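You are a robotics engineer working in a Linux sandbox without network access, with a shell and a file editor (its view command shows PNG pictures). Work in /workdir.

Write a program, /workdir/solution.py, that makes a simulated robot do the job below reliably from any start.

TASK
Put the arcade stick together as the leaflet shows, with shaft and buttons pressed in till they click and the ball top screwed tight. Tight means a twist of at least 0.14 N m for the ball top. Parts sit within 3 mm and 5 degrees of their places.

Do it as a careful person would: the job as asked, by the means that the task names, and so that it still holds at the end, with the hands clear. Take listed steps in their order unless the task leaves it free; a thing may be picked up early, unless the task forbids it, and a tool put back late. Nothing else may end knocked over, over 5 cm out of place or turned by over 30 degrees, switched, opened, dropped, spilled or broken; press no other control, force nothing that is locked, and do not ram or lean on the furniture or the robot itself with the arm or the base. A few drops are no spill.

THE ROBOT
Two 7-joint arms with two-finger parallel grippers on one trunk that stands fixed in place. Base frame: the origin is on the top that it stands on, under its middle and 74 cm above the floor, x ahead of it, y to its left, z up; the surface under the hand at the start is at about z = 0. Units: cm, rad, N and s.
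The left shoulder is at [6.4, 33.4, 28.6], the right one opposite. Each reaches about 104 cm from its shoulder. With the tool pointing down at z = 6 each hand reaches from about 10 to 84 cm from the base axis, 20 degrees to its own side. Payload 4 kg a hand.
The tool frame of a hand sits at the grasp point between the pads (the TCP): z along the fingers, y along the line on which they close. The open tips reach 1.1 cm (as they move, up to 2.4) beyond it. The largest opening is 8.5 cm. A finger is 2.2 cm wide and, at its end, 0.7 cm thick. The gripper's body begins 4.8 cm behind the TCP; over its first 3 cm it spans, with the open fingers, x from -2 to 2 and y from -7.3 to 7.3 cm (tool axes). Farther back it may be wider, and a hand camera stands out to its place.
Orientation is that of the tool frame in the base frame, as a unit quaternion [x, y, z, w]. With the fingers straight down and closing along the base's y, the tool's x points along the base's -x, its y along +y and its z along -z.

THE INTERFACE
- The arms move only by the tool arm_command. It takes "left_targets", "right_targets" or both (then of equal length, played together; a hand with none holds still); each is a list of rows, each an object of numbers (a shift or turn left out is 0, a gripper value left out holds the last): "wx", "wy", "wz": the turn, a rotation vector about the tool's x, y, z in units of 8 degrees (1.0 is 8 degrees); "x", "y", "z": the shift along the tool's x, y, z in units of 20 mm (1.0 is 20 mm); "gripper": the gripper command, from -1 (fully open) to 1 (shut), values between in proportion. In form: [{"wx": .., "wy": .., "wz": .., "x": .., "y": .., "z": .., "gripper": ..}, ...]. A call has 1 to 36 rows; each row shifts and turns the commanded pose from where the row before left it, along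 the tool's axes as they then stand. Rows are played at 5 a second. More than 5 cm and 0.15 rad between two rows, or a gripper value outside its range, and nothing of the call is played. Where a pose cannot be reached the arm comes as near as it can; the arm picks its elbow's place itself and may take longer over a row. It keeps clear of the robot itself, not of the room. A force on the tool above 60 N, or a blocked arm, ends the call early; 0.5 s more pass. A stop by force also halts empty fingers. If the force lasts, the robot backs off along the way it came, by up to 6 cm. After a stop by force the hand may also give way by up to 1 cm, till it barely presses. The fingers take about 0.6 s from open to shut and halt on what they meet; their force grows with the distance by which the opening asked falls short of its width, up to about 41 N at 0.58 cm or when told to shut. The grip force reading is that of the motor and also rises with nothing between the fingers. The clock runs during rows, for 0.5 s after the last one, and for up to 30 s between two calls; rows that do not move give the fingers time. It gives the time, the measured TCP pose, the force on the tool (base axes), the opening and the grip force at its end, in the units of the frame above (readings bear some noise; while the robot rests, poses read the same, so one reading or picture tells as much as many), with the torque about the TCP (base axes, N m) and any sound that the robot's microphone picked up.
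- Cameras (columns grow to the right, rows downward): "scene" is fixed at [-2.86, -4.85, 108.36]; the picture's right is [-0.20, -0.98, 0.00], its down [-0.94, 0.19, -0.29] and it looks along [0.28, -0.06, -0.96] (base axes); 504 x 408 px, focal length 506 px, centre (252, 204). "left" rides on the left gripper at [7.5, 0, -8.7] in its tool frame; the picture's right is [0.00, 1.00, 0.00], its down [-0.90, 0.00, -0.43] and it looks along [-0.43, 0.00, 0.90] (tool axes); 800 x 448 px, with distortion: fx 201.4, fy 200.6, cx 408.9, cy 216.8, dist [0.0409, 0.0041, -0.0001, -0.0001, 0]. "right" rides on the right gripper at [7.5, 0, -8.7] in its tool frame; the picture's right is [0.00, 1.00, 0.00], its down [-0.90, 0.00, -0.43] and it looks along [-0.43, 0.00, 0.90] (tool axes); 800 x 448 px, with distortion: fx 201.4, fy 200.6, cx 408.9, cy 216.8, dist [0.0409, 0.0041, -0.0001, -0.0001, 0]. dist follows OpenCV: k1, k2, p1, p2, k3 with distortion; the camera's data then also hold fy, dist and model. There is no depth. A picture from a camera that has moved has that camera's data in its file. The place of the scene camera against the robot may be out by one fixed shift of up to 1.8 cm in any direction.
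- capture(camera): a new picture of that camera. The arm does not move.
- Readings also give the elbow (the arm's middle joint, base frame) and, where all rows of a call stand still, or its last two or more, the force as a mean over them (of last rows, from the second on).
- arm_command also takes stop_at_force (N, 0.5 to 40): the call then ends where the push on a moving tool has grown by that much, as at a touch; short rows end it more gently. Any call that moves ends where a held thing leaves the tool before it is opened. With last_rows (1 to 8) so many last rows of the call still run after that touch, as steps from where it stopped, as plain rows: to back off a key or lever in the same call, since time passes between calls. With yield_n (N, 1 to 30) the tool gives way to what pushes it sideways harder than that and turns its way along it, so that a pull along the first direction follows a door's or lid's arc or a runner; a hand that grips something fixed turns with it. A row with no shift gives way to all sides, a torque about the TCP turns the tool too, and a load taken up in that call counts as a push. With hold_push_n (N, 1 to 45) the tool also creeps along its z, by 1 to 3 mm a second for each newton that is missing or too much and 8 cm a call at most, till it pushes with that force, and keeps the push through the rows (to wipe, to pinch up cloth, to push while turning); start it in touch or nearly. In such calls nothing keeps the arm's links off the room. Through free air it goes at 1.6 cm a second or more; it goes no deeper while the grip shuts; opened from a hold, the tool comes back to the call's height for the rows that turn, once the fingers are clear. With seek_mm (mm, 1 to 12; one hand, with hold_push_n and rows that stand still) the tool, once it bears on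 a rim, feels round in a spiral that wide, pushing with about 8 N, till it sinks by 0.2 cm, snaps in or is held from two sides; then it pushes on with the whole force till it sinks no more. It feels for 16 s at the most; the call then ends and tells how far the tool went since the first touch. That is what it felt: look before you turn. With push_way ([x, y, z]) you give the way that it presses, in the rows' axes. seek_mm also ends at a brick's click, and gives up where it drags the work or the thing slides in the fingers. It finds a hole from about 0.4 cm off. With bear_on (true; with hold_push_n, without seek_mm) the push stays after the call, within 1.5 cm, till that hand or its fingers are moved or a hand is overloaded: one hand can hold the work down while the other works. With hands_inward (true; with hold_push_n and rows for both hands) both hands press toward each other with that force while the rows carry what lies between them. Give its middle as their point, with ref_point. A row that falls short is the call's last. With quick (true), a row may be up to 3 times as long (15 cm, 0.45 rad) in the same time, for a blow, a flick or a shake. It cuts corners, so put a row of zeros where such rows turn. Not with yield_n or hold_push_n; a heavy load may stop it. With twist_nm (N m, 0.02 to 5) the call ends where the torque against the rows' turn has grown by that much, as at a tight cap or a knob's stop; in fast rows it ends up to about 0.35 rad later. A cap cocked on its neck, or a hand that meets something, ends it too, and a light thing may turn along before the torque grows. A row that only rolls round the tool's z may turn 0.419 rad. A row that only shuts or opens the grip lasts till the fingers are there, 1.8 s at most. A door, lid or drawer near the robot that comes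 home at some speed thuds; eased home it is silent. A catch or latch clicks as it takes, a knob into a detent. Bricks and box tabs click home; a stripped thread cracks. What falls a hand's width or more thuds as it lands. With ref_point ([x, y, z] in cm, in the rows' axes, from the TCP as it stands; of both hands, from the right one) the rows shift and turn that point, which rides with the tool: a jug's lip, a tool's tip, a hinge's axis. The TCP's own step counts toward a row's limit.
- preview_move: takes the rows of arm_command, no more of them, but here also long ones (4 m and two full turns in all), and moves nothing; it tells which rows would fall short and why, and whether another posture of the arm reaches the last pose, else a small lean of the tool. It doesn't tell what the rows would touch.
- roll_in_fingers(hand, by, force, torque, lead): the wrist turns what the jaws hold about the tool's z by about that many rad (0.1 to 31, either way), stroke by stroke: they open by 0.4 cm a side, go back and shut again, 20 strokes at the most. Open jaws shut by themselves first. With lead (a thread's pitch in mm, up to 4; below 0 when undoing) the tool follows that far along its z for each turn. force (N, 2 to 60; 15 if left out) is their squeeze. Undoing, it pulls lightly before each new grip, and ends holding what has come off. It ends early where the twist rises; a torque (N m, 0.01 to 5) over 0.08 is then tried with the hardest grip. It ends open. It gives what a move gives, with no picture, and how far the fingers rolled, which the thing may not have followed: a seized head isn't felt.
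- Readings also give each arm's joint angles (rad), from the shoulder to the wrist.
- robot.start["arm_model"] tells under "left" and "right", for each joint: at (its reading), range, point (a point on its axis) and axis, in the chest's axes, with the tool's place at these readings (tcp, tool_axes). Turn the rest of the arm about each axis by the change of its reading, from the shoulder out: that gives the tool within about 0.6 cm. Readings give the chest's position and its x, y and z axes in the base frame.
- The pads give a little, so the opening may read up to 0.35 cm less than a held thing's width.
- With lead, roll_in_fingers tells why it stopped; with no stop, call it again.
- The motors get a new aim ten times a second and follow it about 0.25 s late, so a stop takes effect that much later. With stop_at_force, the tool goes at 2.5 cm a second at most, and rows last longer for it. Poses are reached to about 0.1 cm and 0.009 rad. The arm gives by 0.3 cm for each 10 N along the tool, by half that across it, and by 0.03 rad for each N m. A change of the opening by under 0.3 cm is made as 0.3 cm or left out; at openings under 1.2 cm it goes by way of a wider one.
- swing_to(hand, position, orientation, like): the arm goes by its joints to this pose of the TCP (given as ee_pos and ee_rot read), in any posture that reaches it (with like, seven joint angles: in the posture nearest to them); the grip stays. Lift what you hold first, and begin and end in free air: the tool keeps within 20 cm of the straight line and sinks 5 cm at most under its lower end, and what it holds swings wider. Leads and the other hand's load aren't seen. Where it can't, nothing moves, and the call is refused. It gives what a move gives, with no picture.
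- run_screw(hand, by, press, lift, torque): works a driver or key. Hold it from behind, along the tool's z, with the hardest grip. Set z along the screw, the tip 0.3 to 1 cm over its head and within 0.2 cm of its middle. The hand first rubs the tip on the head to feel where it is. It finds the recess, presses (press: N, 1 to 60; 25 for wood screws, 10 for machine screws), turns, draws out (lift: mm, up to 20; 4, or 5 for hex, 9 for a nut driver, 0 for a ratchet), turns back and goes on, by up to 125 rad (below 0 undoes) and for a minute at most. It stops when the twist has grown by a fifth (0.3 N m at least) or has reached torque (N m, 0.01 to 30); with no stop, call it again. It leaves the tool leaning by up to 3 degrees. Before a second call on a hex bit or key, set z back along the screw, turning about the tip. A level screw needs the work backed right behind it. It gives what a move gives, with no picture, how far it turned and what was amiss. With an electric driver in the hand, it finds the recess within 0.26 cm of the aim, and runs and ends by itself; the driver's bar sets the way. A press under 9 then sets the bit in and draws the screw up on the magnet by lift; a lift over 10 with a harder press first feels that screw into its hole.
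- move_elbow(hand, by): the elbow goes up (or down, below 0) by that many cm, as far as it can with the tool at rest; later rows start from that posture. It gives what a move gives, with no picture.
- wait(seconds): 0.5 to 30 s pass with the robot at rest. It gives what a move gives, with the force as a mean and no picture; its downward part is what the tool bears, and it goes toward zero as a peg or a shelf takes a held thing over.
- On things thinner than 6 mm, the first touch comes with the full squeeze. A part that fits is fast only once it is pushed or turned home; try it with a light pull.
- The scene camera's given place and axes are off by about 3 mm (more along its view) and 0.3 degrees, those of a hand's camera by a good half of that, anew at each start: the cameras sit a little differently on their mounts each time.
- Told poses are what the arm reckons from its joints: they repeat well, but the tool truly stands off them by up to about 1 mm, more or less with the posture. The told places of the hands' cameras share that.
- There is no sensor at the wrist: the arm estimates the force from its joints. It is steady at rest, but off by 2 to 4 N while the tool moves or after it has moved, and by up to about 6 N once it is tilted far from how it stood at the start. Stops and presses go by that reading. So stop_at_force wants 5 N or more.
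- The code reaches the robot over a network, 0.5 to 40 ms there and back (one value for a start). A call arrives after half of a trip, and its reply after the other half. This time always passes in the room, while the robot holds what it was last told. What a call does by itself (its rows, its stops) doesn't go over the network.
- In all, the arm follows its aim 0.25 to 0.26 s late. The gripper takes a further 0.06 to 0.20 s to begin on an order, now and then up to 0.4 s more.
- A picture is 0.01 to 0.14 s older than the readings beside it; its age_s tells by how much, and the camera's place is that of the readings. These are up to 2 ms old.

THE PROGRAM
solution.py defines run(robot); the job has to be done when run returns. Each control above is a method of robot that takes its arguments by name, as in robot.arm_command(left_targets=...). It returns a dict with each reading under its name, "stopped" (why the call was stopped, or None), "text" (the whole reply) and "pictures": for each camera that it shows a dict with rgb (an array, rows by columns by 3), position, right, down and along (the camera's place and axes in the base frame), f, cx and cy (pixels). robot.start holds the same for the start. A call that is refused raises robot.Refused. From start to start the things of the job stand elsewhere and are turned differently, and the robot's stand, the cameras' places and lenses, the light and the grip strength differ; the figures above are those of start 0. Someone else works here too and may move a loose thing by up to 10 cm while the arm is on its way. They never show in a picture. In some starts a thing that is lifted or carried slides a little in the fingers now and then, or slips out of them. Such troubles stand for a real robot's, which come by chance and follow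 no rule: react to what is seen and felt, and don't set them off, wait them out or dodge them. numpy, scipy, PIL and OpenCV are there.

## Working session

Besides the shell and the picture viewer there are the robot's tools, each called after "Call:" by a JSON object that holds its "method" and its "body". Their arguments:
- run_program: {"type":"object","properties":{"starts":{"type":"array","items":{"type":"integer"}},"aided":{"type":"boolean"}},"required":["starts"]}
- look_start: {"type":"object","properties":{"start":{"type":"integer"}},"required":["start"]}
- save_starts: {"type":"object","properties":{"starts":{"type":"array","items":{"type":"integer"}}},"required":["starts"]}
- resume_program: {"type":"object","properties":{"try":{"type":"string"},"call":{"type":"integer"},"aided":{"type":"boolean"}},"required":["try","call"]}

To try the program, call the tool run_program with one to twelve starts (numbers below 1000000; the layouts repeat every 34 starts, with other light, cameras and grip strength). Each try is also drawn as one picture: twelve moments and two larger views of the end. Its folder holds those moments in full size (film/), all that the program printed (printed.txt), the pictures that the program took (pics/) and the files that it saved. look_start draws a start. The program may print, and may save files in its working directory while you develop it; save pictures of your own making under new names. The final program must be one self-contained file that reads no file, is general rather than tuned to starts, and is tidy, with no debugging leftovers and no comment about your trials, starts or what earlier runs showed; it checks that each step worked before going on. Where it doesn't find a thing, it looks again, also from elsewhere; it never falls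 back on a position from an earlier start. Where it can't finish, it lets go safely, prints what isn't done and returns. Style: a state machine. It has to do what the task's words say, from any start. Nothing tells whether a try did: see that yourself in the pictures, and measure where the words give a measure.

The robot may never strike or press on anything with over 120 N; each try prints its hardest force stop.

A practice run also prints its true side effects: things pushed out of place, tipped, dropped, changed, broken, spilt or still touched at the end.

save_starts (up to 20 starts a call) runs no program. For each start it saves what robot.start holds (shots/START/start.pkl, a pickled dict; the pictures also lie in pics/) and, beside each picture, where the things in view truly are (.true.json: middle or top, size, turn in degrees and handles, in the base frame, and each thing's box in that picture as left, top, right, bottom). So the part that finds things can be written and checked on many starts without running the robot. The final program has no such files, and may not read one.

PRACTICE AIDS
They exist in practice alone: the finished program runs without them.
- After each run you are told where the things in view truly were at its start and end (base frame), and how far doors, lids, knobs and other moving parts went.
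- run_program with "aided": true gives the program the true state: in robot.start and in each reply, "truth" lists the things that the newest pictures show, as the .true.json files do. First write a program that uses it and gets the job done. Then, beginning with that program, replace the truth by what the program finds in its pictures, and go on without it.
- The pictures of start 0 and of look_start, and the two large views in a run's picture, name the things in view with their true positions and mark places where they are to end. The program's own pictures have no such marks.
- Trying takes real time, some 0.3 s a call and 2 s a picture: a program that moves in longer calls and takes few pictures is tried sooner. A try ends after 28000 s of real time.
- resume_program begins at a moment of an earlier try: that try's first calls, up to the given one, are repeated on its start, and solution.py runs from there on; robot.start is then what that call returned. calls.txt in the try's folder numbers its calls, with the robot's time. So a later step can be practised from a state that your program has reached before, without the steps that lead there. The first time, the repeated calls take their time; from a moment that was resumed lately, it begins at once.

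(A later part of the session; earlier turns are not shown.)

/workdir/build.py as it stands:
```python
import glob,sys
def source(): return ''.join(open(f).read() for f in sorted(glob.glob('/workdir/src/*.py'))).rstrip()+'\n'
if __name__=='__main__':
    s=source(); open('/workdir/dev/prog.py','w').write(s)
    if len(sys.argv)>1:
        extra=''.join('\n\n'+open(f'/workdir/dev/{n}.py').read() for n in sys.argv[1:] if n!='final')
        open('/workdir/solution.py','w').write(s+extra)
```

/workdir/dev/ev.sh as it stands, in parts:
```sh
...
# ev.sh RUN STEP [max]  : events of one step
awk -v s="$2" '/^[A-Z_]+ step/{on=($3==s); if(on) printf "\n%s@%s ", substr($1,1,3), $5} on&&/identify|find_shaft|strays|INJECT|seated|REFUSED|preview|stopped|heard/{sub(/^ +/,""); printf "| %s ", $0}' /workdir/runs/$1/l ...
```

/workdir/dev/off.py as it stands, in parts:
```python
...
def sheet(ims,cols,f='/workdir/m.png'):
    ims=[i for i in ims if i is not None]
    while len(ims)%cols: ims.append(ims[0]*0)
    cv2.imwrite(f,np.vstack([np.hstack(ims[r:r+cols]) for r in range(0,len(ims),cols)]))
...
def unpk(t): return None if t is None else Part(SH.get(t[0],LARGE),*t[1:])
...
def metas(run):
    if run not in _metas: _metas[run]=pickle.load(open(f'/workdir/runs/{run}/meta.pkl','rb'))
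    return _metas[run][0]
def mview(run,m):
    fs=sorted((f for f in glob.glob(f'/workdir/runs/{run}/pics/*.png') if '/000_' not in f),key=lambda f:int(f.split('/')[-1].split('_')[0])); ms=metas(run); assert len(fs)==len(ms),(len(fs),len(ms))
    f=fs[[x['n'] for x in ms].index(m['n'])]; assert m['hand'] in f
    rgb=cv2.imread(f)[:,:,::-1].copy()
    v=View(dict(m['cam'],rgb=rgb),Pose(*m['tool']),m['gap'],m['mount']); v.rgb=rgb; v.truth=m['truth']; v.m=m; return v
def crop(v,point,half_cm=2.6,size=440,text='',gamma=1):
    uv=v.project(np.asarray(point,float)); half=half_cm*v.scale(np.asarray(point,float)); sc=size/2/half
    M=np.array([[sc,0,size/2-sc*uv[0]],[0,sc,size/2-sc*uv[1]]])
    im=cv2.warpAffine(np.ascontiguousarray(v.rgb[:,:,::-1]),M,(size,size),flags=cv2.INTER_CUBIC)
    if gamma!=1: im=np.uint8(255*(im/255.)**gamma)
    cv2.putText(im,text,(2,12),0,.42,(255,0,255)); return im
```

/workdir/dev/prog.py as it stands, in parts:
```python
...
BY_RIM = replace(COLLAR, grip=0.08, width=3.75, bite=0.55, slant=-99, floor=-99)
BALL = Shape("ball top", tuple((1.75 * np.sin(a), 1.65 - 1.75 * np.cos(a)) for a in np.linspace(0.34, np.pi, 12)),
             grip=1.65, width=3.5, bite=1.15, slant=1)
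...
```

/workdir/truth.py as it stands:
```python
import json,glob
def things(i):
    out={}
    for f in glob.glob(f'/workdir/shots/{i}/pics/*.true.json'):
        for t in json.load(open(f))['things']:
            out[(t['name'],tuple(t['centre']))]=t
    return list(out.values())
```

```bash
cd /workdir; cat src/80_arm.py
```

```text
# ------------------------------------------------------------ driving an arm

ROW_KEYS = ("x", "y", "z", "wx", "wy", "wz")
GIVE = 0.06     # how far an arm gives for each newton
HOME_JOINTS = [-0.2, 0.3, 0.0, 1.45, 0.0, 1.45, 1.8]
HOME_HEIGHT = 34.0


class Dropped(Exception):
    """The held part has left the fingers."""


class Blocked(Exception):
    """A move has met something, or falls short."""


class Stuck(Exception):
    """The job can't be taken any further."""


def rows_through(poses):
    """The rows that lead from the first of some poses through the others."""
    changes = [np.r_[(b.p - a.p) @ a.R / 2, Rotation.from_matrix(a.R.T @ b.R).as_rotvec() / np.radians(8)]
               for a, b in zip(poses, poses[1:])]
    return [dict(zip(ROW_KEYS, change.tolist())) for change in changes or [np.zeros(6)]]


class Link:
    """The robot, with its newest readings and the clicks it has heard."""

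    def __init__(self, robot):
        self.robot, self.readings, self.clicks = robot, robot.start, 0

    def call(self, control, **arguments):
        self.readings = getattr(self.robot, control)(**arguments)
        self.clicks += any(sound in str(self.readings.get("heard")) for sound in ("snap", "click"))
        return self.readings

    def play(self, rows, **options):
        """Play rows, given for each hand that is to move. Tells whether they ran to their end."""
        count = max(map(len, rows.values()))
        rows = {hand: some + [{"x": 0.0}] * (count - len(some)) for hand, some in rows.items()}
        for first in range(0, count, 36):
            targets = {f"{hand}_targets": some[first:first + 36] for hand, some in rows.items()}
            if self.call("arm_command", **targets, **options)["stopped"]:
                return False
        return True


class Arm:
    """One arm with its gripper and its camera."""

    def __init__(self, link, hand):
        self.link, self.hand = link, hand
        self.side = 1 if hand == "left" else -1
        self.home = Pose(np.array([47.0, 42.0 * self.side, HOME_HEIGHT]), tool_axes(self.side * np.pi / 2))
        self.aim = self.pose        # the commanded pose, from which rows are reckoned
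        self.goal = self.aim        # where it last set out for
        self.shunned = []           # goals that it didn't get to, within the present step
        self.mount = np.zeros(6)    # how the camera sits off its told place
        self.calibrated = False
        self.ground = None          # the table's tint in this camera
        self.load = None            # the held part, in the tool frame

    def read(self, name):
        return self.link.readings[f"{self.hand}_{name}"]

    @property
    def pose(self):
        return Pose(np.array(self.read("ee_pos"), float), Rotation.from_quat(self.read("ee_rot")).as_matrix())

    @property
    def gap(self):
        return max(float(self.read("finger_gap")), 0.0)

    def swivelled(self, most):
        return abs(self.read("joint angles")[2]) > most

    def look(self):
        picture = self.link.robot.capture(camera=self.hand)["pictures"][self.hand]
        return View(picture, self.pose, self.gap, self.mount)

    def rows(self, legs, step):
        """The rows that lead along some legs. The aim moves on to their end."""
        poses = [self.aim] + [pose for leg in legs for pose in paced(leg, step)]
        self.aim = poses[-1]
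        return rows_through(poses)

    def in_reach(self, legs):
        """Ask the robot whether the arm would get to the end of some legs, clear of the robot itself."""
        poses = [self.aim] + [pose for leg in legs for pose in paced(leg, 4.5)]
        rows = rows_through([poses[k] for k in np.unique(np.linspace(0, len(poses) - 1, 37).round().astype(int))])
        reply = self.link.robot.preview_move(**{f"{self.hand}_targets": rows})
        which, _, why = reply.get(f"{self.hand} hand would fall short", "").partition("(")
        return "would meet" not in why and str(len(rows)) not in re.findall(r"\d+", which)

    def reckon(self):
        """Believe the readings where they differ from the aim by more than the arm's own scatter."""
        pose = self.pose
        self.aim = Pose(np.where(np.abs(pose.p - self.aim.p) > 0.13, pose.p, self.aim.p),
                        pose.R if turn_between(pose, self.aim) > 0.011 else self.aim.R)

    def play(self, rows, gap=None, **options):
        """Play rows, opening or shutting to a gap on the way. Tells whether they ran to their end."""
        if gap is not None:
            rows[min(2, len(rows) - 1)]["gripper"] = float(np.clip(1 - gap / 4.25, -1, 1))
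        ended = self.link.play({self.hand: rows}, **options)
        self.reckon()
        if self.load is not None and (self.gap < 0.4 or "left the tool" in str(self.link.readings["stopped"])):
            raise Dropped
        return ended

    def follow(self, rows, goal, gap=None):
        """Play rows through free air."""
        self.goal = goal
        if (not self.play(rows, gap) or np.linalg.norm(self.pose.p - goal.p) > 1.5
                or np.linalg.norm(self.read("contact_force")) > 16):
            raise Blocked

    def move(self, goal, step=2.5, gap=None):
        self.follow(self.rows([line(self.aim, goal)], step), goal, gap)

    def travel(self, goal, heights, gap=None, then=None):
        """Go to a pose over everything on the table, if it and the pose that is to follow are in reach."""
        self.goal = goal
        body = [*hand_points(self.gap, self.gap if gap is None else gap), *(self.load.rings() if self.load else ())]
        legs = route(self.hand, self.aim, goal, np.concatenate(body), heights)
        if legs is None or not self.in_reach(legs + [line(goal, then or goal)]):
            raise Blocked
        self.follow(self.rows(legs[:-1], 4.5) + self.rows(legs[-1:], 3.0), goal, gap)
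        if self.load is None and self.swivelled(0.7):
            self.link.call("move_elbow", hand=self.hand, by=15)
            self.reckon()

    def settle(self, goal, tolerance):
        """Nudge the aim till the readings lie within a tolerance of a pose, sideways."""
        for _ in range(3):
            error = (goal.p - self.pose.p) * (1, 1, 0)
            if np.abs(error).max() < tolerance:
                break
            self.aim = Pose(goal.p - 0.8 * error + (self.aim.p - goal.p) * UP, self.aim.R)
            self.move(Pose(self.aim.p + 0.8 * error, self.aim.R), 0.5)

    def feel_to(self, z, force, step=0.5):
        """Go straight down or up to a height, but stop at a touch. Tells whether it got there untouched."""
        return self.play(self.rows([line(self.aim, raised(self.aim, z - self.aim.p[2]))], step), stop_at_force=force)

    def push(self, force, roll=0.0, **options):
        """Press straight down with a force, maybe rolling the tool. The aim stays as much deeper as the arm gives."""
        way = (-UP @ self.aim.R).tolist()
        rows = self.rows([], 1) * 3 + self.rows([line(self.aim, Pose(self.aim.p, self.aim.R @ turn((0, 0, roll))))], 1)
        self.play(rows, hold_push_n=force, push_way=way, **options)
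        self.aim = raised(self.aim, -GIVE * max(self.read("contact_force")[2], 0))

    def set_gap(self, gap):
        self.play(self.rows([], 1), gap)

    def swing_home(self):
        """Rise over everything and go to the resting pose by the joints, which also untangles the elbow."""
        if self.aim.p[2] < HOME_HEIGHT - 1:
            self.play(self.rows([line(self.aim, raised(self.aim, HOME_HEIGHT - self.aim.p[2]))], 3.0))
        try:
            self.link.call("swing_to", hand=self.hand, position=self.home.p.tolist(),
                           orientation=Rotation.from_matrix(self.home.R).as_quat().tolist(), like=HOME_JOINTS)
        except self.link.robot.Refused:
            return
        self.aim = self.home
        self.reckon()
```

```bash
cd /workdir; grep -n "step 13" runs/025_start47/log.txt | head -1; awk '/^[A-Z_]+ step/{on=($3==13); if(on) printf "\n%s@%s ", substr($1,1,6), $5} on&&/identify|grip |INJECT|stopped|find_load/{sub(/^ +/,""); printf "| %s ", $0}' runs/025_start47/log.txt | sed -E 's/ +/ /g; s/arcade //g; s/ \([0-9.]+s\)//g; s/\[ /[/g; s/identify: //g; s/ball top //g; s/ q\[[^]]*\]//g' | grep -v "^GRASP\|^CHOOSE" | cut -c1-200 | head -70
```

```text
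236:CHOOSE step 13 call 163 t=236

INSPEC@165 | red mid[27.76 38.71 1.7 ] ax[0. -0. 1.] s0.69~ err[-0.14 0.01 0.1 ] tilt 138 | grip left cost 32.0 p[27.76 39.11 2.75] yp[-91. -20.] open 5.7 
AIM@168 | red mid[27.86 38.71 1.7 ] ax[0. 0. 1.] s0.71~ err[-0.04 0.01 0.1 ] tilt 138 | red mid[27.84 38.72 1.7 ] ax[0. -0. 1.] s0.65~ err[-0.06 0.02 0.1 ] tilt 138 | grip left cost 31.0 p[27.88 39.12
CARRY@174 
SET_DO@174 | INJECT row 12 of 13 
LOST@177 
SEEK@178 
SURVEY@189 
INSPEC@206 | red mid[5.96 -8.6 1.7 ] ax[0. -0. 1.] s0.73~ err[-0.04 0.1 -0. ] tilt 106 
SEEK_H@209 
AIM@212 | red mid[5.88 -8.59 1.7 ] ax[0. -0. 1.] s0.74~ err[-0.12 0.11 -0. ] tilt 106 | red mid[5.92 -8.61 1.7 ] ax[0. -0. 1.] s0.70~ err[-0.08 0.09 -0. ] tilt 106 | grip left cost 31.5 p[6.01 -8.66 2
AIM@215 | red mid[5.94 -8.59 1.7 ] ax[0. -0. 1.] s0.76~ err[-0.06 0.11 -0. ] tilt 106 | red mid[5.91 -8.59 1.7 ] ax[0. -0. 1.] s0.70~ err[-0.09 0.11 -0. ] tilt 106 | grip left cost 30.5 p[5.99 -8.64 2
CARRY@221 
SET_DO@221 
INSPEC@226 | red mid[15.37 -8.69 1.7 ] ax[0. -0. 1.] s0.75~ err[-0.13 -0.09 -0. ] tilt 78 | grip left cost 15.2 p[15.61 -8.37 2.75] yp[-126. -20.] open 5.7 
AIM@229 | red mid[15.36 -8.73 1.7 ] ax[0. -0. 1.] s0.77~ err[-0.14 -0.13 -0. ] tilt 78 | red mid[15.37 -8.71 1.7 ] ax[0. -0. 1.] s0.73~ err[-0.13 -0.11 -0. ] tilt 78 | grip left cost 15.2 p[15.6 -8.39
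CARRY@235 
SET_DO@235 
INSPEC@240 | red mid[46.12 39.12 1.7 ] ax[0. 0. 1.] s0.73~ err[0.02 0.02 -0. ] tilt 46 | grip left cost 4.0 p[46.58 38.33 2.86] yp[120. -37.] open 5.7 
AIM@243 | red mid[46.04 39.22 1.7 ] ax[0. -0. 1.] s0.82~ err[-0.06 0.12 -0. ] tilt 46 | red mid[46.08 39.15 1.7 ] ax[0. -0. 1.] s0.68~ err[-0.02 0.05 -0. ] tilt 46 | grip left cost 4.0 p[46.54 38.36 2
CARRY@249 
SET_DO@249 
INSPEC@254 | red mid[44.69 42.42 1.7 ] ax[0. -0. 1.] s0.71~ err[-0.01 0.12 -0. ] tilt 0 | grip left cost 0.3 p[44.69 42.42 2.82] yp[150. 0.] open 5.7 
AIM@257 | red mid[44.69 42.41 1.7 ] ax[0. -0. 1.] s0.55~ err[-0.01 0.11 -0. ] tilt 0 | red mid[44.69 42.42 1.7 ] ax[0. -0. 1.] s0.59~ err[-0.01 0.12 -0. ] tilt 0 | grip left cost 0.3 p[44.69 42.42 2.8
CARRY@263 
ALIGN@265 | find_load: foot [-0.06 0. 2.78]->[-0.06 0.04 2.78] slant -0.1->-0.1 s0.87 ~ err[-0.09 0.14 -0.02] tilt 2 
INSERT@266 | 269 407.3 arm_ l n5 p[32.36 5.66 13.16] y89.9/0.0/0.2 F[0 0 -1] g3.47 {'stop_at_force': 7} stopped in row 5 (left hand): the force on the tool changed by as much as was asked; the command
THREAD@269 
CARRY@272 
ALIGN@274 | find_load: foot [-0.06 0.04 2.78]->[-0.06 0.05 2.78] slant -0.1->-0.1 s0.77 ~ err[-0.05 0.08 -0.03] tilt 2 
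INSERT@275 
THREAD@278 
CARRY@281 
ALIGN@283 | find_load: foot [-0.06 0.05 2.78]->[-0.08 0.05 2.78] slant -0.1->-0.1 s0.78 ~ err[-0.04 0.2 -0.03] tilt 2 
INSERT@284 
THREAD@287 
CARRY@290 
SET_DO@290 
INSPEC@295 | red mid[9.72 -9.85 1.7 ] ax[-0. -0. 1.] s0.75~ err[-0.08 0.05 -0. ] tilt 0 
SEEK_H@299 
AIM@308 | red mid[9.76 -9.85 1.7 ] ax[-0. -0. 1.] s0.75~ err[-0.04 0.05 -0. ] tilt 0 | red mid[9.74 -9.85 1.7 ] ax[-0. -0. 1.] s0.73~ err[-0.06 0.05 -0. ] tilt 0 | grip left cost 24.1 p[9.74 -9.85 2.8
CARRY@314 
SET_DO@314 
INSPEC@319 | red mid[45.05 38.92 1.7 ] ax[0. -0. 1.] s0.72~ err[0.05 0.12 -0. ] tilt 44 
SEEK_H@322 
AIM@332 | red mid[45. 38.93 1.7 ] ax[0. -0. 1.] s0.81~ err[-0. 0.13 -0. ] tilt 44 | red mid[45.01 38.92 1.7 ] ax[0. -0. 1.] s0.73~ err[0.01 0.12 -0. ] tilt 44 | grip left cost 14.7 p[45.19 38.19 2.96]
CARRY@338 
SET_DO@338 
INSPEC@343 | red mid[10.2 -9.89 1.7 ] ax[-0. -0. 1.] s0.75~ err[-0.1 0.01 0.1 ] tilt 139 | grip left cost 32.6 p[10.59 -9.78 2.75] yp[-165. -20.] open 5.7 
AIM@346 | red mid[10.09 -9.97 1.7 ] ax[0. -0. 1.] s0.65~ err[-0.21 -0.07 0.1 ] tilt 139 | red mid[10.17 -9.9 1.7 ] ax[0. -0. 1.] s0.58~ err[-0.13 -0. 0.1 ] tilt 139 | grip left cost 31.4 p[10.56 -9.8 
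CARRY@352 
SET_DO@352 
INSPEC@358 | red mid[8.2 -9.88 1.7 ] ax[-0. -0. 1.] s0.75~ err[0.1 0.02 -0. ] tilt 78 | grip left cost 19.4 p[8.69 -9.84 3.92] yp[5. -10.] open 5.7 
AIM@361 | red mid[8.24 -9.85 1.7 ] ax[-0. -0. 1.] s0.71~ err[0.14 0.05 -0. ] tilt 78 | red mid[8.22 -9.85 1.7 ] ax[-0. -0. 1.] s0.70~ err[0.12 0.05 -0. ] tilt 78 | grip left cost 20.6 p[8.22 -9.85 2.8
AIM@364 | red mid[8.29 -9.85 1.7 ] ax[0. -0. 1.] s0.72~ err[0.19 0.05 -0. ] tilt 78 | red mid[8.25 -9.85 1.7 ] ax[-0. -0. 1.] s0.71~ err[0.15 0.05 -0. ] tilt 78 | grip left cost 20.2 p[8.25 -9.85 2.82
CARRY@370 
SET_DO@370 
INSPEC@375 | red mid[45.8 39.44 1.7 ] ax[0. 0. 1.] s0.70~ err[-0.1 0.14 -0. ] tilt 44 | grip left cost 6.8 p[46.24 38.01 3. ] yp[107. -48.] open 5.7 
AIM@378 | red mid[45.79 39.6 1.7 ] ax[-0. -0. 1.] s0.87~ err[-0.11 0.3 -0. ] tilt 44 | red mid[45.8 39.56 1.7 ] ax[0. -0. 1.] s0.80~ err[-0.1 0.26 -0. ] tilt 44 | grip left cost 7.3 p[46.09 38.62 3.56
CARRY@384 
SET_DO@384 
INSPEC@389 | red large button mid[14.46 -10.05 1.4 ] ax[-0. -0. 1.] s0.66~ err[-0.04 0.05 -0.3 ] tilt 0 | grip left cost 0.2 p[14.46 -10.05 2.82] yp[45. 0.] open 5.7 
AIM@392 | red mid[14.43 -10.05 1.7 ] ax[0. -0. 1.] s0.71~ err[-0.07 0.05 -0. ] tilt 0 | red mid[14.43 -10.04 1.7 ] ax[0. -0. 1.] s0.67~ err[-0.07 0.06 -0. ] tilt 0 | grip left cost 0.2 p[14.43 -10.04 
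CARRY@398 
ALIGN@400 | find_load: foot [-0.11 0. 2.82]->[-0.17 0.07 2.82] slant 0.3->0.3 s0.82 ~ err[0. 0.1 0.04] tilt 1 
INSERT@401 | 404 622.5 arm_ l n4 p[32.29 5.48 13.23] y74.9/0.6/-0.1 F[0 -1 -1] g3.35 {'stop_at_force': 7} stopped in row 4 (left hand): the force on the tool changed by as much as was asked; the comma
THREAD@404 
CARRY@407 
ALIGN@409 | find_load: foot [-0.17 0.07 2.82]->[-0.15 0.05 2.82] slant 0.3->0.3 s0.84 ~ err[-0.07 0.07 -0. ] tilt 1 
INSERT@410 
```

```bash
cd /workdir; cat src/50_parts.py
```

```text
# ------------------------------------------------------------- finding parts

Spot = namedtuple("Spot", "colour middle area length weight")


def tints(rgb):
    """Red over green, green over blue, and brightness, all as logarithms."""
    return np.log(rgb + 8.0) @ np.array([[1, 0, 1 / 3], [-1, 1, 1 / 3], [0, -1, 1 / 3]], np.float32)


def colour_masks(rg, gb, light):
    """Which colour the tints stand for, when taken against the ground a part stands on."""
    masks = {"red": (rg > 0.45) & (gb < 0.5), "green": (rg < -0.35) & (gb > 0.05),
             "blue": (rg < -0.2) & (gb < -0.42), "yellow": (gb > 0.45) & (np.abs(rg) < 0.22) & (light > -1)}
    plain = (np.abs(rg) < 0.33) & (gb > -0.42) & (gb < 0.35)
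    masks["black"] = plain & (light < -0.5)
    masks["white"] = plain & (light > 0.07) & (gb < -0.07)
    return masks


def against_ground(view, ground, like_ground, level):
    """A picture's tints, taken against a ground whose brightness may change from place to place."""
    tint, width = tints(view.image), int(9 * view.focal[0] / (view.eye[2] - level)) | 1
    grey = np.where(like_ground, tint[..., 2], ground[2])
    around = cv2.medianBlur(np.uint8(grey * 44), min(width, 99)) / 44 + 0.01
    return tint[..., 0] - ground[0], tint[..., 1] - ground[1], tint[..., 2] - around


def patches(view, mask, colour, level, thinnest):
    """The patches of a mask that have the size of a part of this colour. One of twice that size is cut in two."""
    mask = cv2.morphologyEx(np.uint8(mask), cv2.MORPH_OPEN, np.ones((thinnest, thinnest), np.uint8))
    mask = cv2.morphologyEx(mask, cv2.MORPH_CLOSE, np.ones((3, 3), np.uint8))

    def measured(rim):
        middle = (rim.min(0) + rim.max(0)) / 2
        steep = unit(view.eye - middle)[2]
        area = cv2.contourArea(cv2.convexHull(rim[:, :2].astype(np.float32))) * steep
        return Spot(colour, middle, area, 2 * np.linalg.norm(rim - middle, axis=1).max(), steep ** 2)

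    for contour in cv2.findContours(mask, cv2.RETR_EXTERNAL, cv2.CHAIN_APPROX_NONE)[0]:
        if len(contour) < 10:
            continue
        rim = view.on_level(contour[:, 0], level + 1.6)
        spots = [measured(rim)]
        if 16 < spots[0].area < 30 and colour not in PLAIN:
            along = np.linalg.svd(rim - rim.mean(0), full_matrices=False)[0][:, 0]
            spots = [measured(rim[along < 0]), measured(rim[along >= 0])]
        yield from (spot for spot in spots if spot.weight > 0.3 and 0.9 < spot.area < 17 and spot.length < 8.5)


def find_spots(view, clear, ground):
    """Patches of a part's colour and size that lie by themselves on the table, whose tint is given."""
    tint = tints(view.image) - ground
    like_ground = (np.abs(tint[..., 0] - 0.06) < 0.17) & (np.abs(tint[..., 1] - 0.08) < 0.24) & (tint[..., 2] > -1) & clear
    spots = []
    for colour, mask in colour_masks(*against_ground(view, ground, like_ground, 0)).items():
        for spot in patches(view, mask & clear, colour, 0, 2):
            ring = view.project(spot.middle + circle(spot.length / 2 + 1.0, 32))
            shown = view.shows(ring, clear)
            alone = view.shows(ring, like_ground).sum() > (0.7 if colour in PLAIN else 0.5) * shown.sum()
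            if alone and shown.sum() >= 8:
                spots.append(spot._replace(weight=spot.weight * shown.mean()))
    return spots


def outline(shape, foot, axis, eye):
    """The edges of a part that an eye sees: points, tangents, and weights (1 on the silhouette)."""
    if shape is BALL:
        centre = foot + axis * shape.grip
        share = BALL_RIM / np.linalg.norm(eye - centre)
        spokes = circle(1, 48) @ axes_about(unit(eye - centre)).T
        points = centre + (eye - centre) * share ** 2 + spokes * BALL_RIM * np.sqrt(1 - share ** 2)
        return points, np.cross(unit(eye - centre), spokes), np.ones(48)
    axes = axes_about(axis, eye - foot)
    eye = (eye - foot) @ axes
    rings = list(shape.profile) + [(shape.bore, z) for z in (0, shape.height) if shape.bore]
    spokes = [circle(1, int(8 + 20 * r)) for r, _ in rings]
    points = [r * s + z * UP for (r, z), s in zip(rings, spokes)]
    tangents = [np.cross(UP, s) for s in spokes]
    for (r0, z0), (r1, z1) in zip(shape.profile, shape.profile[1:]):
        facing = r0 / max(eye[0], 1e-6)
        if z1 - z0 > 0.5 and facing < 1:
            for side in (-1, 1):
                heights = span(z0 + 0.15, z1 - 0.15, 0.2)
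                points.append(grid([r0 * facing], [side * r0 * np.sqrt(1 - facing ** 2)], heights))
                tangents.append(np.tile(UP, (len(heights), 1)))
    sight = axes_about(unit(eye - shape.height / 2 * UP))

    def flat(p):
        q = (eye - p) @ sight
        return (q[:, :2] / q[:, 2:] * np.linalg.norm(eye) * 20 + 100).astype(np.int32).clip(0, 199)

    body = np.zeros((200, 200), np.uint8)
    for low, high in zip(points, points[1:len(shape.profile)]):
        cv2.fillConvexPoly(body, cv2.convexHull(flat(np.r_[low, high])), 1)
    points, tangents = np.concatenate(points), np.concatenate(tangents)
    at = flat(points)
    inner = cv2.erode(body, np.ones((3, 3), np.uint8))[at[:, 1], at[:, 0]] > 0
    way = points[:, None] + np.geomspace(0.1, 4, 22)[:, None] * unit(eye - points)[:, None]
    radii, heights = np.array(shape.profile).T
    off_axis = np.hypot(way[..., 0], way[..., 1])
    hidden = ((off_axis < np.interp(way[..., 2], heights, radii, 0, 0) - 0.01) & (off_axis > shape.bore)).any(1)
    return foot + points[~hidden] @ axes.T, tangents[~hidden] @ axes.T, np.where(inner, 0.15, 1)[~hidden]


class EdgeMaps:
    """How near each pixel of a window is to a thin edge, for eight directions of edge."""

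    def __init__(self, view, middle, radius):
        size = np.array(view.image.shape[1::-1])
        centre, half = view.project(middle), min(radius * 1.3 * view.scale(middle), 160)
        self.low = np.clip(centre - half, 0, size - 8).astype(int)
        high = np.clip(centre + half, self.low + 8, size).astype(int)
        window = np.s_[self.low[1]:high[1], self.low[0]:high[0]]
        image = cv2.GaussianBlur(view.image[window], (0, 0), 0.7)
        gx, gy = (cv2.Sobel(image, -1, *order) / 8 for order in ((1, 0), (0, 1)))
        xx, xy, yy = (gx * gx).mean(2), (gx * gy).mean(2), (gy * gy).mean(2)
        heading = 0.5 * np.arctan2(2 * xy, xx - yy)
        slope = np.sqrt(xx + yy)
        pixels = np.dstack(np.meshgrid(*map(np.arange, slope.shape[::-1])))
        step = np.dstack([np.cos(heading), np.sin(heading)])
        ridge = slope >= np.maximum(view.sample(slope, pixels + step), view.sample(slope, pixels - step))
        strength = (slope / view.level[window]) ** 2
        thin = ridge * strength / (strength + 0.025 ** 2)
        self.maps = np.array([np.minimum(3.2 * cv2.GaussianBlur(
            np.float32(thin * np.cos(heading - k * np.pi / 8) ** 12), (0, 0), 1.3), 1) for k in range(8)])
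        self.clear = view.clear[window]
        self.view = view

    def scores(self, shape, feet, axis, ends=False):
        """How well the part's outline, or mainly its two ends, meets edges for each of several places of its foot."""
        view, foot = self.view, feet.mean(0)
        points, tangents, weights = outline(shape, foot, axis, view.eye)
        pixels, normals = view.normals(points, tangents)
        if ends:
            weights = np.sqrt(weights) * (0.1 + normals[:, 1] ** 2)
        heading = np.rint(np.arctan2(normals[:, 1], normals[:, 0]) * 8 / np.pi).astype(int) % 8
        half = axis * shape.height / 2
        size = view.scale(feet + half) / view.scale(foot + half)
        at = view.project(feet + half)[:, None] + size[:, None, None] * (pixels - view.project(foot + half))
        at = np.rint(at - self.low).astype(int)
        x, y = at[..., 0].clip(0, self.clear.shape[1] - 1), at[..., 1].clip(0, self.clear.shape[0] - 1)
        shown = self.clear[y, x] & (x == at[..., 0]) & (y == at[..., 1])
        return (np.where(shown, self.maps[heading, y, x], 0.4) @ weights) / weights.sum()


def refine(views, part, axes, spread, reaches=(2.5, 1.5, 1.5)):
    """Lay a part's outline onto pictures, shifting and turning it along some axes within a spread."""
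    shape, pivot = part.shape, part.pivot
    x = np.zeros(6)

    def moved(points, x):
        return (points - pivot) @ turn(axes @ x[3:]).T + pivot + axes @ x[:3]

    def errors(x):
        return np.concatenate([((view.project(moved(points, x)) - pixels) * normals).sum(1)
                               for view, (points, pixels, normals) in zip(views, seen)])

    for reach in reaches:
        foot, axis = moved(part.foot, x), turn(axes @ x[3:]) @ part.axis
        seen, weights, totals = [], [], []
        for view in views:
            points, tangents, weight = outline(shape, foot, axis, view.eye)
            pixels, normals = view.normals(points, tangents)
            offset, found = view.edges(pixels, normals, reach)
            at_start = (points - pivot - axes @ x[:3]) @ turn(axes @ x[3:]) + pivot
            seen.append((at_start[found], (pixels + offset[:, None] * normals)[found], normals[found]))
            weights.append(weight[found])
            totals.append(max(weight @ view.shows(pixels), 0.4 * weight.sum()))
        weight = np.concatenate(weights)
        for _ in range(3):
            error = errors(x)
            slopes = np.array([errors(x + d) - error for d in np.eye(6) * 1e-3]).T / 1e-3
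            trust = weight / (1 + (error / 0.6) ** 2)
            x -= np.linalg.solve(slopes.T * trust @ slopes + np.diag(spread ** -2.0),
                                 slopes.T * trust @ error + x / spread ** 2)
    met = np.split(weight * np.exp(-(errors(x) / 1.0) ** 2), np.cumsum([len(w) for w in weights])[:-1])
    shares = [m.sum() / total for m, total in zip(met, totals)]
    # Other round things easily meet the ball's bare circle, so it counts for less.
    score = (np.mean(shares) + min(shares)) / 2 * (0.92 if shape is BALL else 1)
    return Part(shape, part.colour, moved(part.foot, x), turn(axes @ x[3:]) @ part.axis, score)


def sag(shape, axis):
    """How far a part with this axis reaches below the middle of its foot."""
    return max(r * np.hypot(axis[0], axis[1]) - z * axis[2] for r, z in shape.profile)


def resting_axes(shape, level):
    """The ways in which a part can lie on a level, when it doesn't stand."""
    def tilted(degrees, count):
        return list(circle(np.sin(np.radians(degrees)), count) + np.cos(np.radians(degrees)) * UP)

    if level in SUNK:
        return tilted(20, 8) + tilted(40, 14) + tilted(60, 16) + tilted(150, 10) + [-UP]
    if shape is BALL:
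        return []
    if shape is COLLAR:
        return tilted(25, 12) + tilted(45, 12) + tilted(145, 12) + [-UP]
    if shape is SLEEVE:
        return tilted(90, 30)[:15]
    return tilted(83, 18) + [-UP]


def search(view, near, colour, shape, axes, level, reach):
    """The best place near a point for each of these axes of a part that rests on a level."""
    maps = EdgeMaps(view, near, reach + max(shape.height / 2, shape.radius) + 1.5)
    steps = span(-reach, reach, 1.2 / view.scale(near))
    finds = []
    for axis in axes:
        lift = level + sag(shape, axis) + axis[2] * shape.height / 2
        middle = view.on_level(view.project(near), lift)
        feet = middle - axis * shape.height / 2 + grid(steps, steps, [0])
        scores = maps.scores(shape, feet, axis)
        finds.append(Part(shape, colour, feet[np.argmax(scores)], axis, scores.max()))
    return finds


# How far a fit may shift and turn a part that stands, lies, leans on something, is held, or is in its place.
STANDING = np.array([1, 1, 1e-3, 1e-4, 1e-4, 1e-4])
LYING = np.array([1, 1, 0.03, 0.005, 0.005, 0.3])
LEANING = np.array([1, 1, 0.7, 0.3, 0.3, 0.3])
HELD = np.array([0.3, 0.15, 0.08, 0.005, 0.02, 1e-4])
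SEATED = np.array([0.03, 0.03, 0.3, 1e-4, 1e-4, 1e-4])


def best_of(parts):
    return max(parts, key=lambda part: part.score)


def identify(views, near, colour, shapes, levels, reach=1.2, thorough=True):
    """Which of some shapes the thing near a point has, and how it rests on one of the levels."""
    view = views[-1]
    best = best_of(refine(views, search(view, near, colour, shape, [UP], level, reach)[0], np.eye(3), STANDING)
                   for shape in shapes for level in levels)
    if best.score > (0.68 if len(views) > 1 else 0.6) or not thorough:
        return best
    finds = [find for shape in shapes for level in levels
             for find in search(view, near, colour, shape, resting_axes(shape, level), level, reach)]
    finds = sorted(finds, key=lambda find: -find.score)[:6]
    for spread, margin in ((LYING, 0.08), (LEANING, 0.04 if SUNK[0] in levels else 0.2)):
        fits = [refine(views, find, np.eye(3), spread, (3, 2.5, 1.5, 1.5)) for find in finds]
        fits = [fit for fit in fits if fit.axis[2] < 0.97 and fit.score > best.score + margin]
        best = best_of(fits or [best])
    return best


def find_shaft(views, near, reach):
    """Place the shaft together with its holder, which shows better, and then score the shaft alone."""
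    both = refine(views, search(views[-1], near, "metal", IN_HOLDER, [UP], BOARD[2], reach)[0], np.eye(3), STANDING)
    return refine(views, replace(both, shape=SHAFT), np.eye(3), STANDING / 100, (1.5,))


def find_hole(views, ball):
    """The direction from the ball's centre in which its hole shows as a dark spot, or None."""
    k = np.arange(3000)
    z, around = 1 - k / 1500, k * np.pi * (3 - np.sqrt(5))
    ways = np.c_[np.sqrt(1 - z * z) * np.cos(around), np.sqrt(1 - z * z) * np.sin(around), z]
    side = unit(np.cross(ways, (0.3, 0.5, 0.8)))
    spokes = circle(1, 12)[:, :1] * side[:, None] + circle(1, 12)[:, 1:2] * np.cross(ways, side)[:, None]
    total, count = np.zeros(len(ways)), np.zeros(len(ways))
    for view in views:
        red = np.log(view.image[..., 0] + 10)
        inner, outer = (view.sample(red, view.project(ball.pivot + 1.62 * ways[:, None] + radius * spokes))
                        for radius in (0.1, 0.55))
        facing = ways @ unit(view.eye - ball.pivot) > 0.5
        total += facing * (np.percentile(outer, 15, axis=1) - inner.mean(1))
        count += facing
    darkness = total / np.maximum(count, 1)
    if darkness.max() < 0.3:
        return None
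    return unit(ways[darkness > 0.8 * darkness.max()].mean(0))


def hanging(load, gap):
    """A held part, slid as far as it must have for the fingers to have shut to this gap."""
    tips = (tip_reach(gap) * UP - load.foot) @ load.axis
    too_wide = [z for r, z in load.shape.profile if 2 * r > gap + 0.27]
    return load.lowered(max(max(too_wide) + 0.1 - tips, 0)) if too_wide and load.axis[2] < -0.8 else load


def find_load(view, load, slides, doubtful):
    """How a held part sits in the fingers, given how it sat before and how far it may have slid since."""
    tool, shape = view.tool, load.shape
    before, spread = load.in_base(tool), HELD * (1, 1, 0.02 if shape is BALL else 1, 1, 1, 1)
    kept = refine([view], before, tool.R, spread, (5, 3, 2, 1.5))
    if kept.score > 0.42 and not doubtful:
        return kept.in_tool(tool)
    maps = EdgeMaps(view, before.middle, shape.height / 2 + 3)
    shifts = grid(span(-1.0, 1.0, 0.06), [0], slides) @ tool.R.T
    finds = []
    for angle in span(-0.3, 0.3, 0.15 / shape.grip) if shape is not BALL else [0]:
        part = load.turned_to(turn((0, angle, 0)) @ load.axis).in_base(tool)
        scores = maps.scores(shape, part.foot + shifts, part.axis, ends=True)
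        scores -= 0.06 * np.linalg.norm(shifts, axis=1) + 0.3 * abs(angle)
        finds.append(replace(part, foot=part.foot + shifts[np.argmax(scores)], score=scores.max()))
    return refine([view], best_of(finds), tool.R, spread, (1.5, 1.5)).in_tool(tool)
```

```bash
cd /workdir; cat dev/t39.py; cat dev/off.py; grep -n "def lying_shafts" -A48 src/60_scene.py
```

```text
from off import *
D=pickle.load(open('shaft.pkl','rb')); rng=np.random.default_rng(0); res={}; scs={}; prev=None
for run,m,t in D:
    if run not in scs:
        sc=Scene(); g=metas(run)[:8]; sc.survey(tuple([mview(run,m) for m in g if m['hand']==h] for h in ('left','right'))); scs[run]=sc
    sc=scs[run]; sc.case=Frame(*m['case']); v=mview(run,m); c=np.array(t['centre']); near=c+np.r_[rng.normal(0,1,2),0]
    vs=[prev,v] if m['state']=='AIM' else [v]; prev=v
    p=find_fallen_shaft(vs,m['ground'],sc,Part(SHAFT,'metal',near-(3.45,0,0),np.array([1.,0,0])))
    res.setdefault((run[9:],round(c[0]/2),round(c[1]/2)),[]).append('%s%.2f e%.1f h%.0f'%(m['state'][0],p.score,np.linalg.norm((p.middle-c)[:2]),np.degrees(np.arctan2(p.axis[1],p.axis[0]))))
for k,r in res.items(): print(k,' | '.join(r[:8]))
for run in ['024_start%d'%k for k in (28,30,31,33,19)]:
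    ms=metas(run); S=[m for m in ms if m['state']=='SURVEY' and m['fitted']==10]; sc=Scene(); sc.fitted=list(STEPS[:10]); sc.shaft_taken=True; o=[]
    for i in range(0,min(len(S)-7,16),8):
        g=S[i:i+8]; sc.survey(tuple([mview(run,m) for m in g if m['hand']==h] for h in ('left','right')))
        c=np.array([t for m in g for t in m['truth'] if 'lever' in t['name']][0]['centre']); o.append(['%.2f d%.1f'%(p.score,np.linalg.norm(p.middle-c)) for p in sc.parts[-3:]])
    for m in [m for m in ms if m['fitted']==10 and m['state']=='INSPECT'][1:6]:
        g=unpk(m['part'])
        if np.linalg.norm(g.middle-c)>9 and run[9:] in('28','30','33'): o.append('F%.2f'%find_fallen_shaft([mview(run,m)],m['ground'],sc,g).score)
    print(run,o)
import sys,pickle,glob,time,numpy as np,cv2
sys.path[:0]=['/workdir','/workdir/dev']
import build; open('/workdir/dev/prog.py','w').write(build.source())
import prog as P
from prog import *
import truth as _t
def things(r):
    out={(t['name'],tuple(t['centre'])):t for t in _t.things(r)}
    for f in glob.glob(f'/workdir/runs/014_start{r}/*.pkl'):
        for t in pickle.load(open(f,'rb'))['truth']:
            if not any(k[0]==t['name'] and np.linalg.norm(np.subtract(k[1],t['centre']))<1 for k in out): out[(t['name'],tuple(t['centre']))]=t
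    for f in sorted(glob.glob(f'/workdir/runs/*_start*/meta.pkl')):
        if int(f.split('start')[1].split('/')[0])%34!=r or int(f.split('/')[-2][:3]) in SKIP: continue
        for m in pickle.load(open(f,'rb'))[0][:8]:
            for t in (m['truth'] or ()) if m['state']=='SURVEY' and m['fitted']==0 else ():
                if not any(k[0]==t['name'] and np.linalg.norm(np.subtract(k[1],t['centre']))<1 for k in out): out[(t['name'],tuple(t['centre']))]=t
    return list(out.values())
SKIP=()
np.set_printoptions(precision=2,suppress=True,linewidth=170)
def pose_of(st,h): return Pose(np.array(st[h+'_ee_pos'],float),Rotation.from_quat(st[h+'_ee_rot']).as_matrix())
def oldview(f,h=None):
    d=pickle.load(open(f,'rb')); st=d['state']
    if h is None: h='left' if f.split('/')[-1][0] in 'Ll' else 'right'
    v=View(d,pose_of(st,h),st[h+'_finger_gap'],np.zeros(6)); v.truth=d.get('truth'); v.rgb=d['rgb']; return v
SURV=(1,2,4,7,13,14,17,19,22,23,24,31)
def survey(r): return [oldview(f'/workdir/runs/014_start{r}/{n}.pkl') for n in 'R1 L1 R3 L3 R0 L0 R2 L2'.split()]
def sheet(ims,cols,f='/workdir/m.png'):
    ims=[i for i in ims if i is not None]
    while len(ims)%cols: ims.append(ims[0]*0)
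    cv2.imwrite(f,np.vstack([np.hstack(ims[r:r+cols]) for r in range(0,len(ims),cols)]))
def overlay(v,part,half=None,size=440,text=''):
    uv=v.project(part.middle); half=half or max(14,1.25*max(part.shape.radius*1.25,part.shape.height*.55)*v.scale(part.middle)); sc=size/2/half
    M=np.array([[sc,0,size/2-sc*uv[0]],[0,sc,size/2-sc*uv[1]]])
    im=cv2.warpAffine(np.ascontiguousarray(v.rgb[:,:,::-1]),M,(size,size),flags=cv2.INTER_CUBIC)
    if im.mean()<70: im=np.uint8(255*(im/255.)**.6)
    p,t,w=outline(part.shape,part.foot,part.axis,v.eye); px=v.project(p)
    for q,ww,sh in zip(px*sc+M[:,2],w,v.shows(px)): cv2.circle(im,(int(round(q[0])),int(round(q[1]))),1,(0,0,255) if not sh else (255,0,255) if ww==1 else (255,255,0),-1)
    cv2.putText(im,text,(2,12),0,.42,(255,0,255)); return im
SH={s.name:s for s in (LARGE,SMALL,SHAFT,SLEEVE,COLLAR,BALL)}
def unpk(t): return None if t is None else Part(SH.get(t[0],LARGE),*t[1:])
_metas={}
def metas(run):
    if run not in _metas: _metas[run]=pickle.load(open(f'/workdir/runs/{run}/meta.pkl','rb'))
    return _metas[run][0]
def mview(run,m):
    fs=sorted((f for f in glob.glob(f'/workdir/runs/{run}/pics/*.png') if '/000_' not in f),key=lambda f:int(f.split('/')[-1].split('_')[0])); ms=metas(run); assert len(fs)==len(ms),(len(fs),len(ms))
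    f=fs[[x['n'] for x in ms].index(m['n'])]; assert m['hand'] in f
    rgb=cv2.imread(f)[:,:,::-1].copy()
    v=View(dict(m['cam'],rgb=rgb),Pose(*m['tool']),m['gap'],m['mount']); v.rgb=rgb; v.truth=m['truth']; v.m=m; return v
def crop(v,point,half_cm=2.6,size=440,text='',gamma=1):
    uv=v.project(np.asarray(point,float)); half=half_cm*v.scale(np.asarray(point,float)); sc=size/2/half
    M=np.array([[sc,0,size/2-sc*uv[0]],[0,sc,size/2-sc*uv[1]]])
    im=cv2.warpAffine(np.ascontiguousarray(v.rgb[:,:,::-1]),M,(size,size),flags=cv2.INTER_CUBIC)
    if gamma!=1: im=np.uint8(255*(im/255.)**gamma)
    cv2.putText(im,text,(2,12),0,.42,(255,0,255)); return im
222:def lying_shafts(views, grounds, scene, near, radius, per_cm):
223-    """The thin grey streaks round a point that look most like the fallen shaft, which is too shiny to have an outline."""
224-    steps = span(-radius, radius, 1 / per_cm)
225-    points = grid(near[0] + steps, near[1] + steps, [SHAFT.radius]).reshape(len(steps), -1, 3).swapaxes(0, 1)
226-    on_case = np.all(np.abs(scene.case.local(points)[..., :2]) < (14, 9), -1)
227-    on_board = np.all(np.abs(scene.board.local(points)[..., :2]) < BOARD[:2], -1)
228-    points[..., 2] += np.where(on_case, PANEL, BOARD[2] * on_board)
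229-    corners = scene.table + 4 * unit(scene.table.mean(0) - scene.table) - points[0, 0, :2]
230-    table = cv2.fillConvexPoly(np.zeros(on_case.shape, np.uint8), np.int32(corners * per_cm), 1)
231-    others = [np.concatenate(part.rings()) for part in scene.parts if part.shape is not SHAFT]
232-    streaks, weights = 0, 0.03 * len(views)
233-    for view, ground in zip(views, grounds):
234-        pixels = view.project(points)
235-        plan = view.sample(view.image, pixels)
236-        thin = np.abs(tints(plan) - tints(cv2.medianBlur(np.uint8(plan), int(2.7 * per_cm) | 1))).sum(-1)
237-        rg, gb, _ = np.moveaxis(tints(plan) - ground, -1, 0)
238-        grey = (np.abs(rg) < 0.3) & (gb > -0.6) & (gb < 0.15)
239-        shown = view.shows(pixels, view.clear & ~view.mask(others, 3))
240-        shown &= on_case | ~view.shows(pixels, view.mask(scene.blinds(), 3))
241-        weight = table * shown * unit(view.eye - points)[..., 2] ** 4
242-        streaks, weights = streaks + weight * grey * np.minimum(thin / 0.4, 1), weights + weight
243-    plan = np.float32(streaks / weights)
244-    while True:
245-        score, frame = best_match(plan, streak_pattern, 5.5, per_cm, np.radians(span(0, 175, 5)))
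246-        x, y = np.rint((np.array(frame[:2]) - PLAN_ORIGIN) * per_cm).astype(int).tolist()
247-        cv2.circle(plan, (x, y), round(3.5 * per_cm), 0, -1)
248-        axis = turn(frame.yaw * UP)[:, 0]
249-        yield Part(SHAFT, "metal", points[y, x] - axis * SHAFT.height / 2, axis, score)
250-
251-
252-def find_fallen_shaft(views, ground, scene, guess):
253-    """Place the shaft from close by, and tell its two ends apart."""
254-    if guess.axis[2] > 0.99:
255-        standing = identify(views, guess.middle, "metal", [SHAFT], scene.levels(guess.middle), thorough=False)
256-        if standing.score > 0.65:
257-            return standing
258-    shaft = next(lying_shafts(views, [ground] * len(views), scene, guess.middle, 7.5, 10))
259-    fits = [refine(views, way, np.eye(3), LYING * (0.2, 0.2, 1, 1, 1, 0.1)) for way in (shaft, shaft.reversed())]
260-    best = max(fits, key=lambda fit: fit.score + 0.04 * guess.sure * (fit.axis @ guess.axis))
261-    return replace(best, score=shaft.score + 0.15)
262-
263-
264-def merge_parts(sightings):
265-    """Join the sightings of each part from several pictures; the scores add up."""
266-    groups = []
267-    for part in sorted(sightings, key=lambda part: -part.score):
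268-        for group in groups:
269-            if group[0].colour == part.colour and np.linalg.norm((group[0].middle - part.middle)[:2]) < 2.4:
270-                group.append(part)
```

```bash
cd /workdir/dev; cat > t42.py <<'E'
from off import *
ims=[]
for run in ['025_start66','025_start47','025_start63','025_start57','025_start56','025_start58']:
    ms=[m for m in metas(run) if m['fitted']==10]
    L=[m for m in ms if m['state']=='AIM' and m['part'] and m['part'][0]=='shaft' and abs(m['part'][3][2])<.5]
    for m in L[:1]:
        v=mview(run,m); t=[t for t in m['truth'] if 'lever' in t['name']]
        c=t[0]['centre'] if t else unpk(m['part']).middle
        ims.append(crop(v,c,4.6,400,run[4:]+' '+str(t and (t[0]['yaw'],t[0]['tilt']))))
        print(run,t and t[0], unpk(m['part']).axis)
sheet(ims,3)
E
python t42.py
```

```text
025_start66 {'name': 'lever shaft', 'centre': [40.4, 10.7, 0.5], 'size': [0.9, 0.9, 6.9], 'yaw': 0.0, 'tilt': 90, 'foot_top_z': [-0.1, 1.0]} [-0.  1.  0.]
025_start47 {'name': 'lever shaft', 'centre': [41.9, 21.3, 0.5], 'size': [0.9, 0.9, 6.9], 'yaw': 23.0, 'tilt': 90, 'foot_top_z': [-0.2, 1.1]} [ 0.39 -0.92 -0.  ]
025_start63 {'name': 'lever shaft', 'centre': [35.2, 7.2, 6.3], 'size': [0.9, 0.9, 6.9], 'yaw': -30.0, 'tilt': 90, 'foot_top_z': [5.8, 6.7]} [-0.52 -0.86  0.  ]
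025_start57 {'name': 'lever shaft', 'centre': [39.7, 16.3, 1.3], 'size': [0.9, 0.9, 6.9], 'yaw': -1.0, 'tilt': 108, 'foot_top_z': [-0.3, 2.9]} [ 0.18 -0.98  0.  ]
025_start56 {'name': 'lever shaft', 'centre': [33.6, 15.1, 0.5], 'size': [0.9, 0.9, 6.9], 'yaw': -85.0, 'tilt': 90, 'foot_top_z': [-0.2, 1.1]} [-1.   -0.08  0.  ]
025_start58 {'name': 'lever shaft', 'centre': [25.7, -2.2, 6.3], 'size': [0.9, 0.9, 6.9], 'yaw': -31.0, 'tilt': 90, 'foot_top_z': [5.6, 6.9]} [-0.5  -0.87  0.  ]
```

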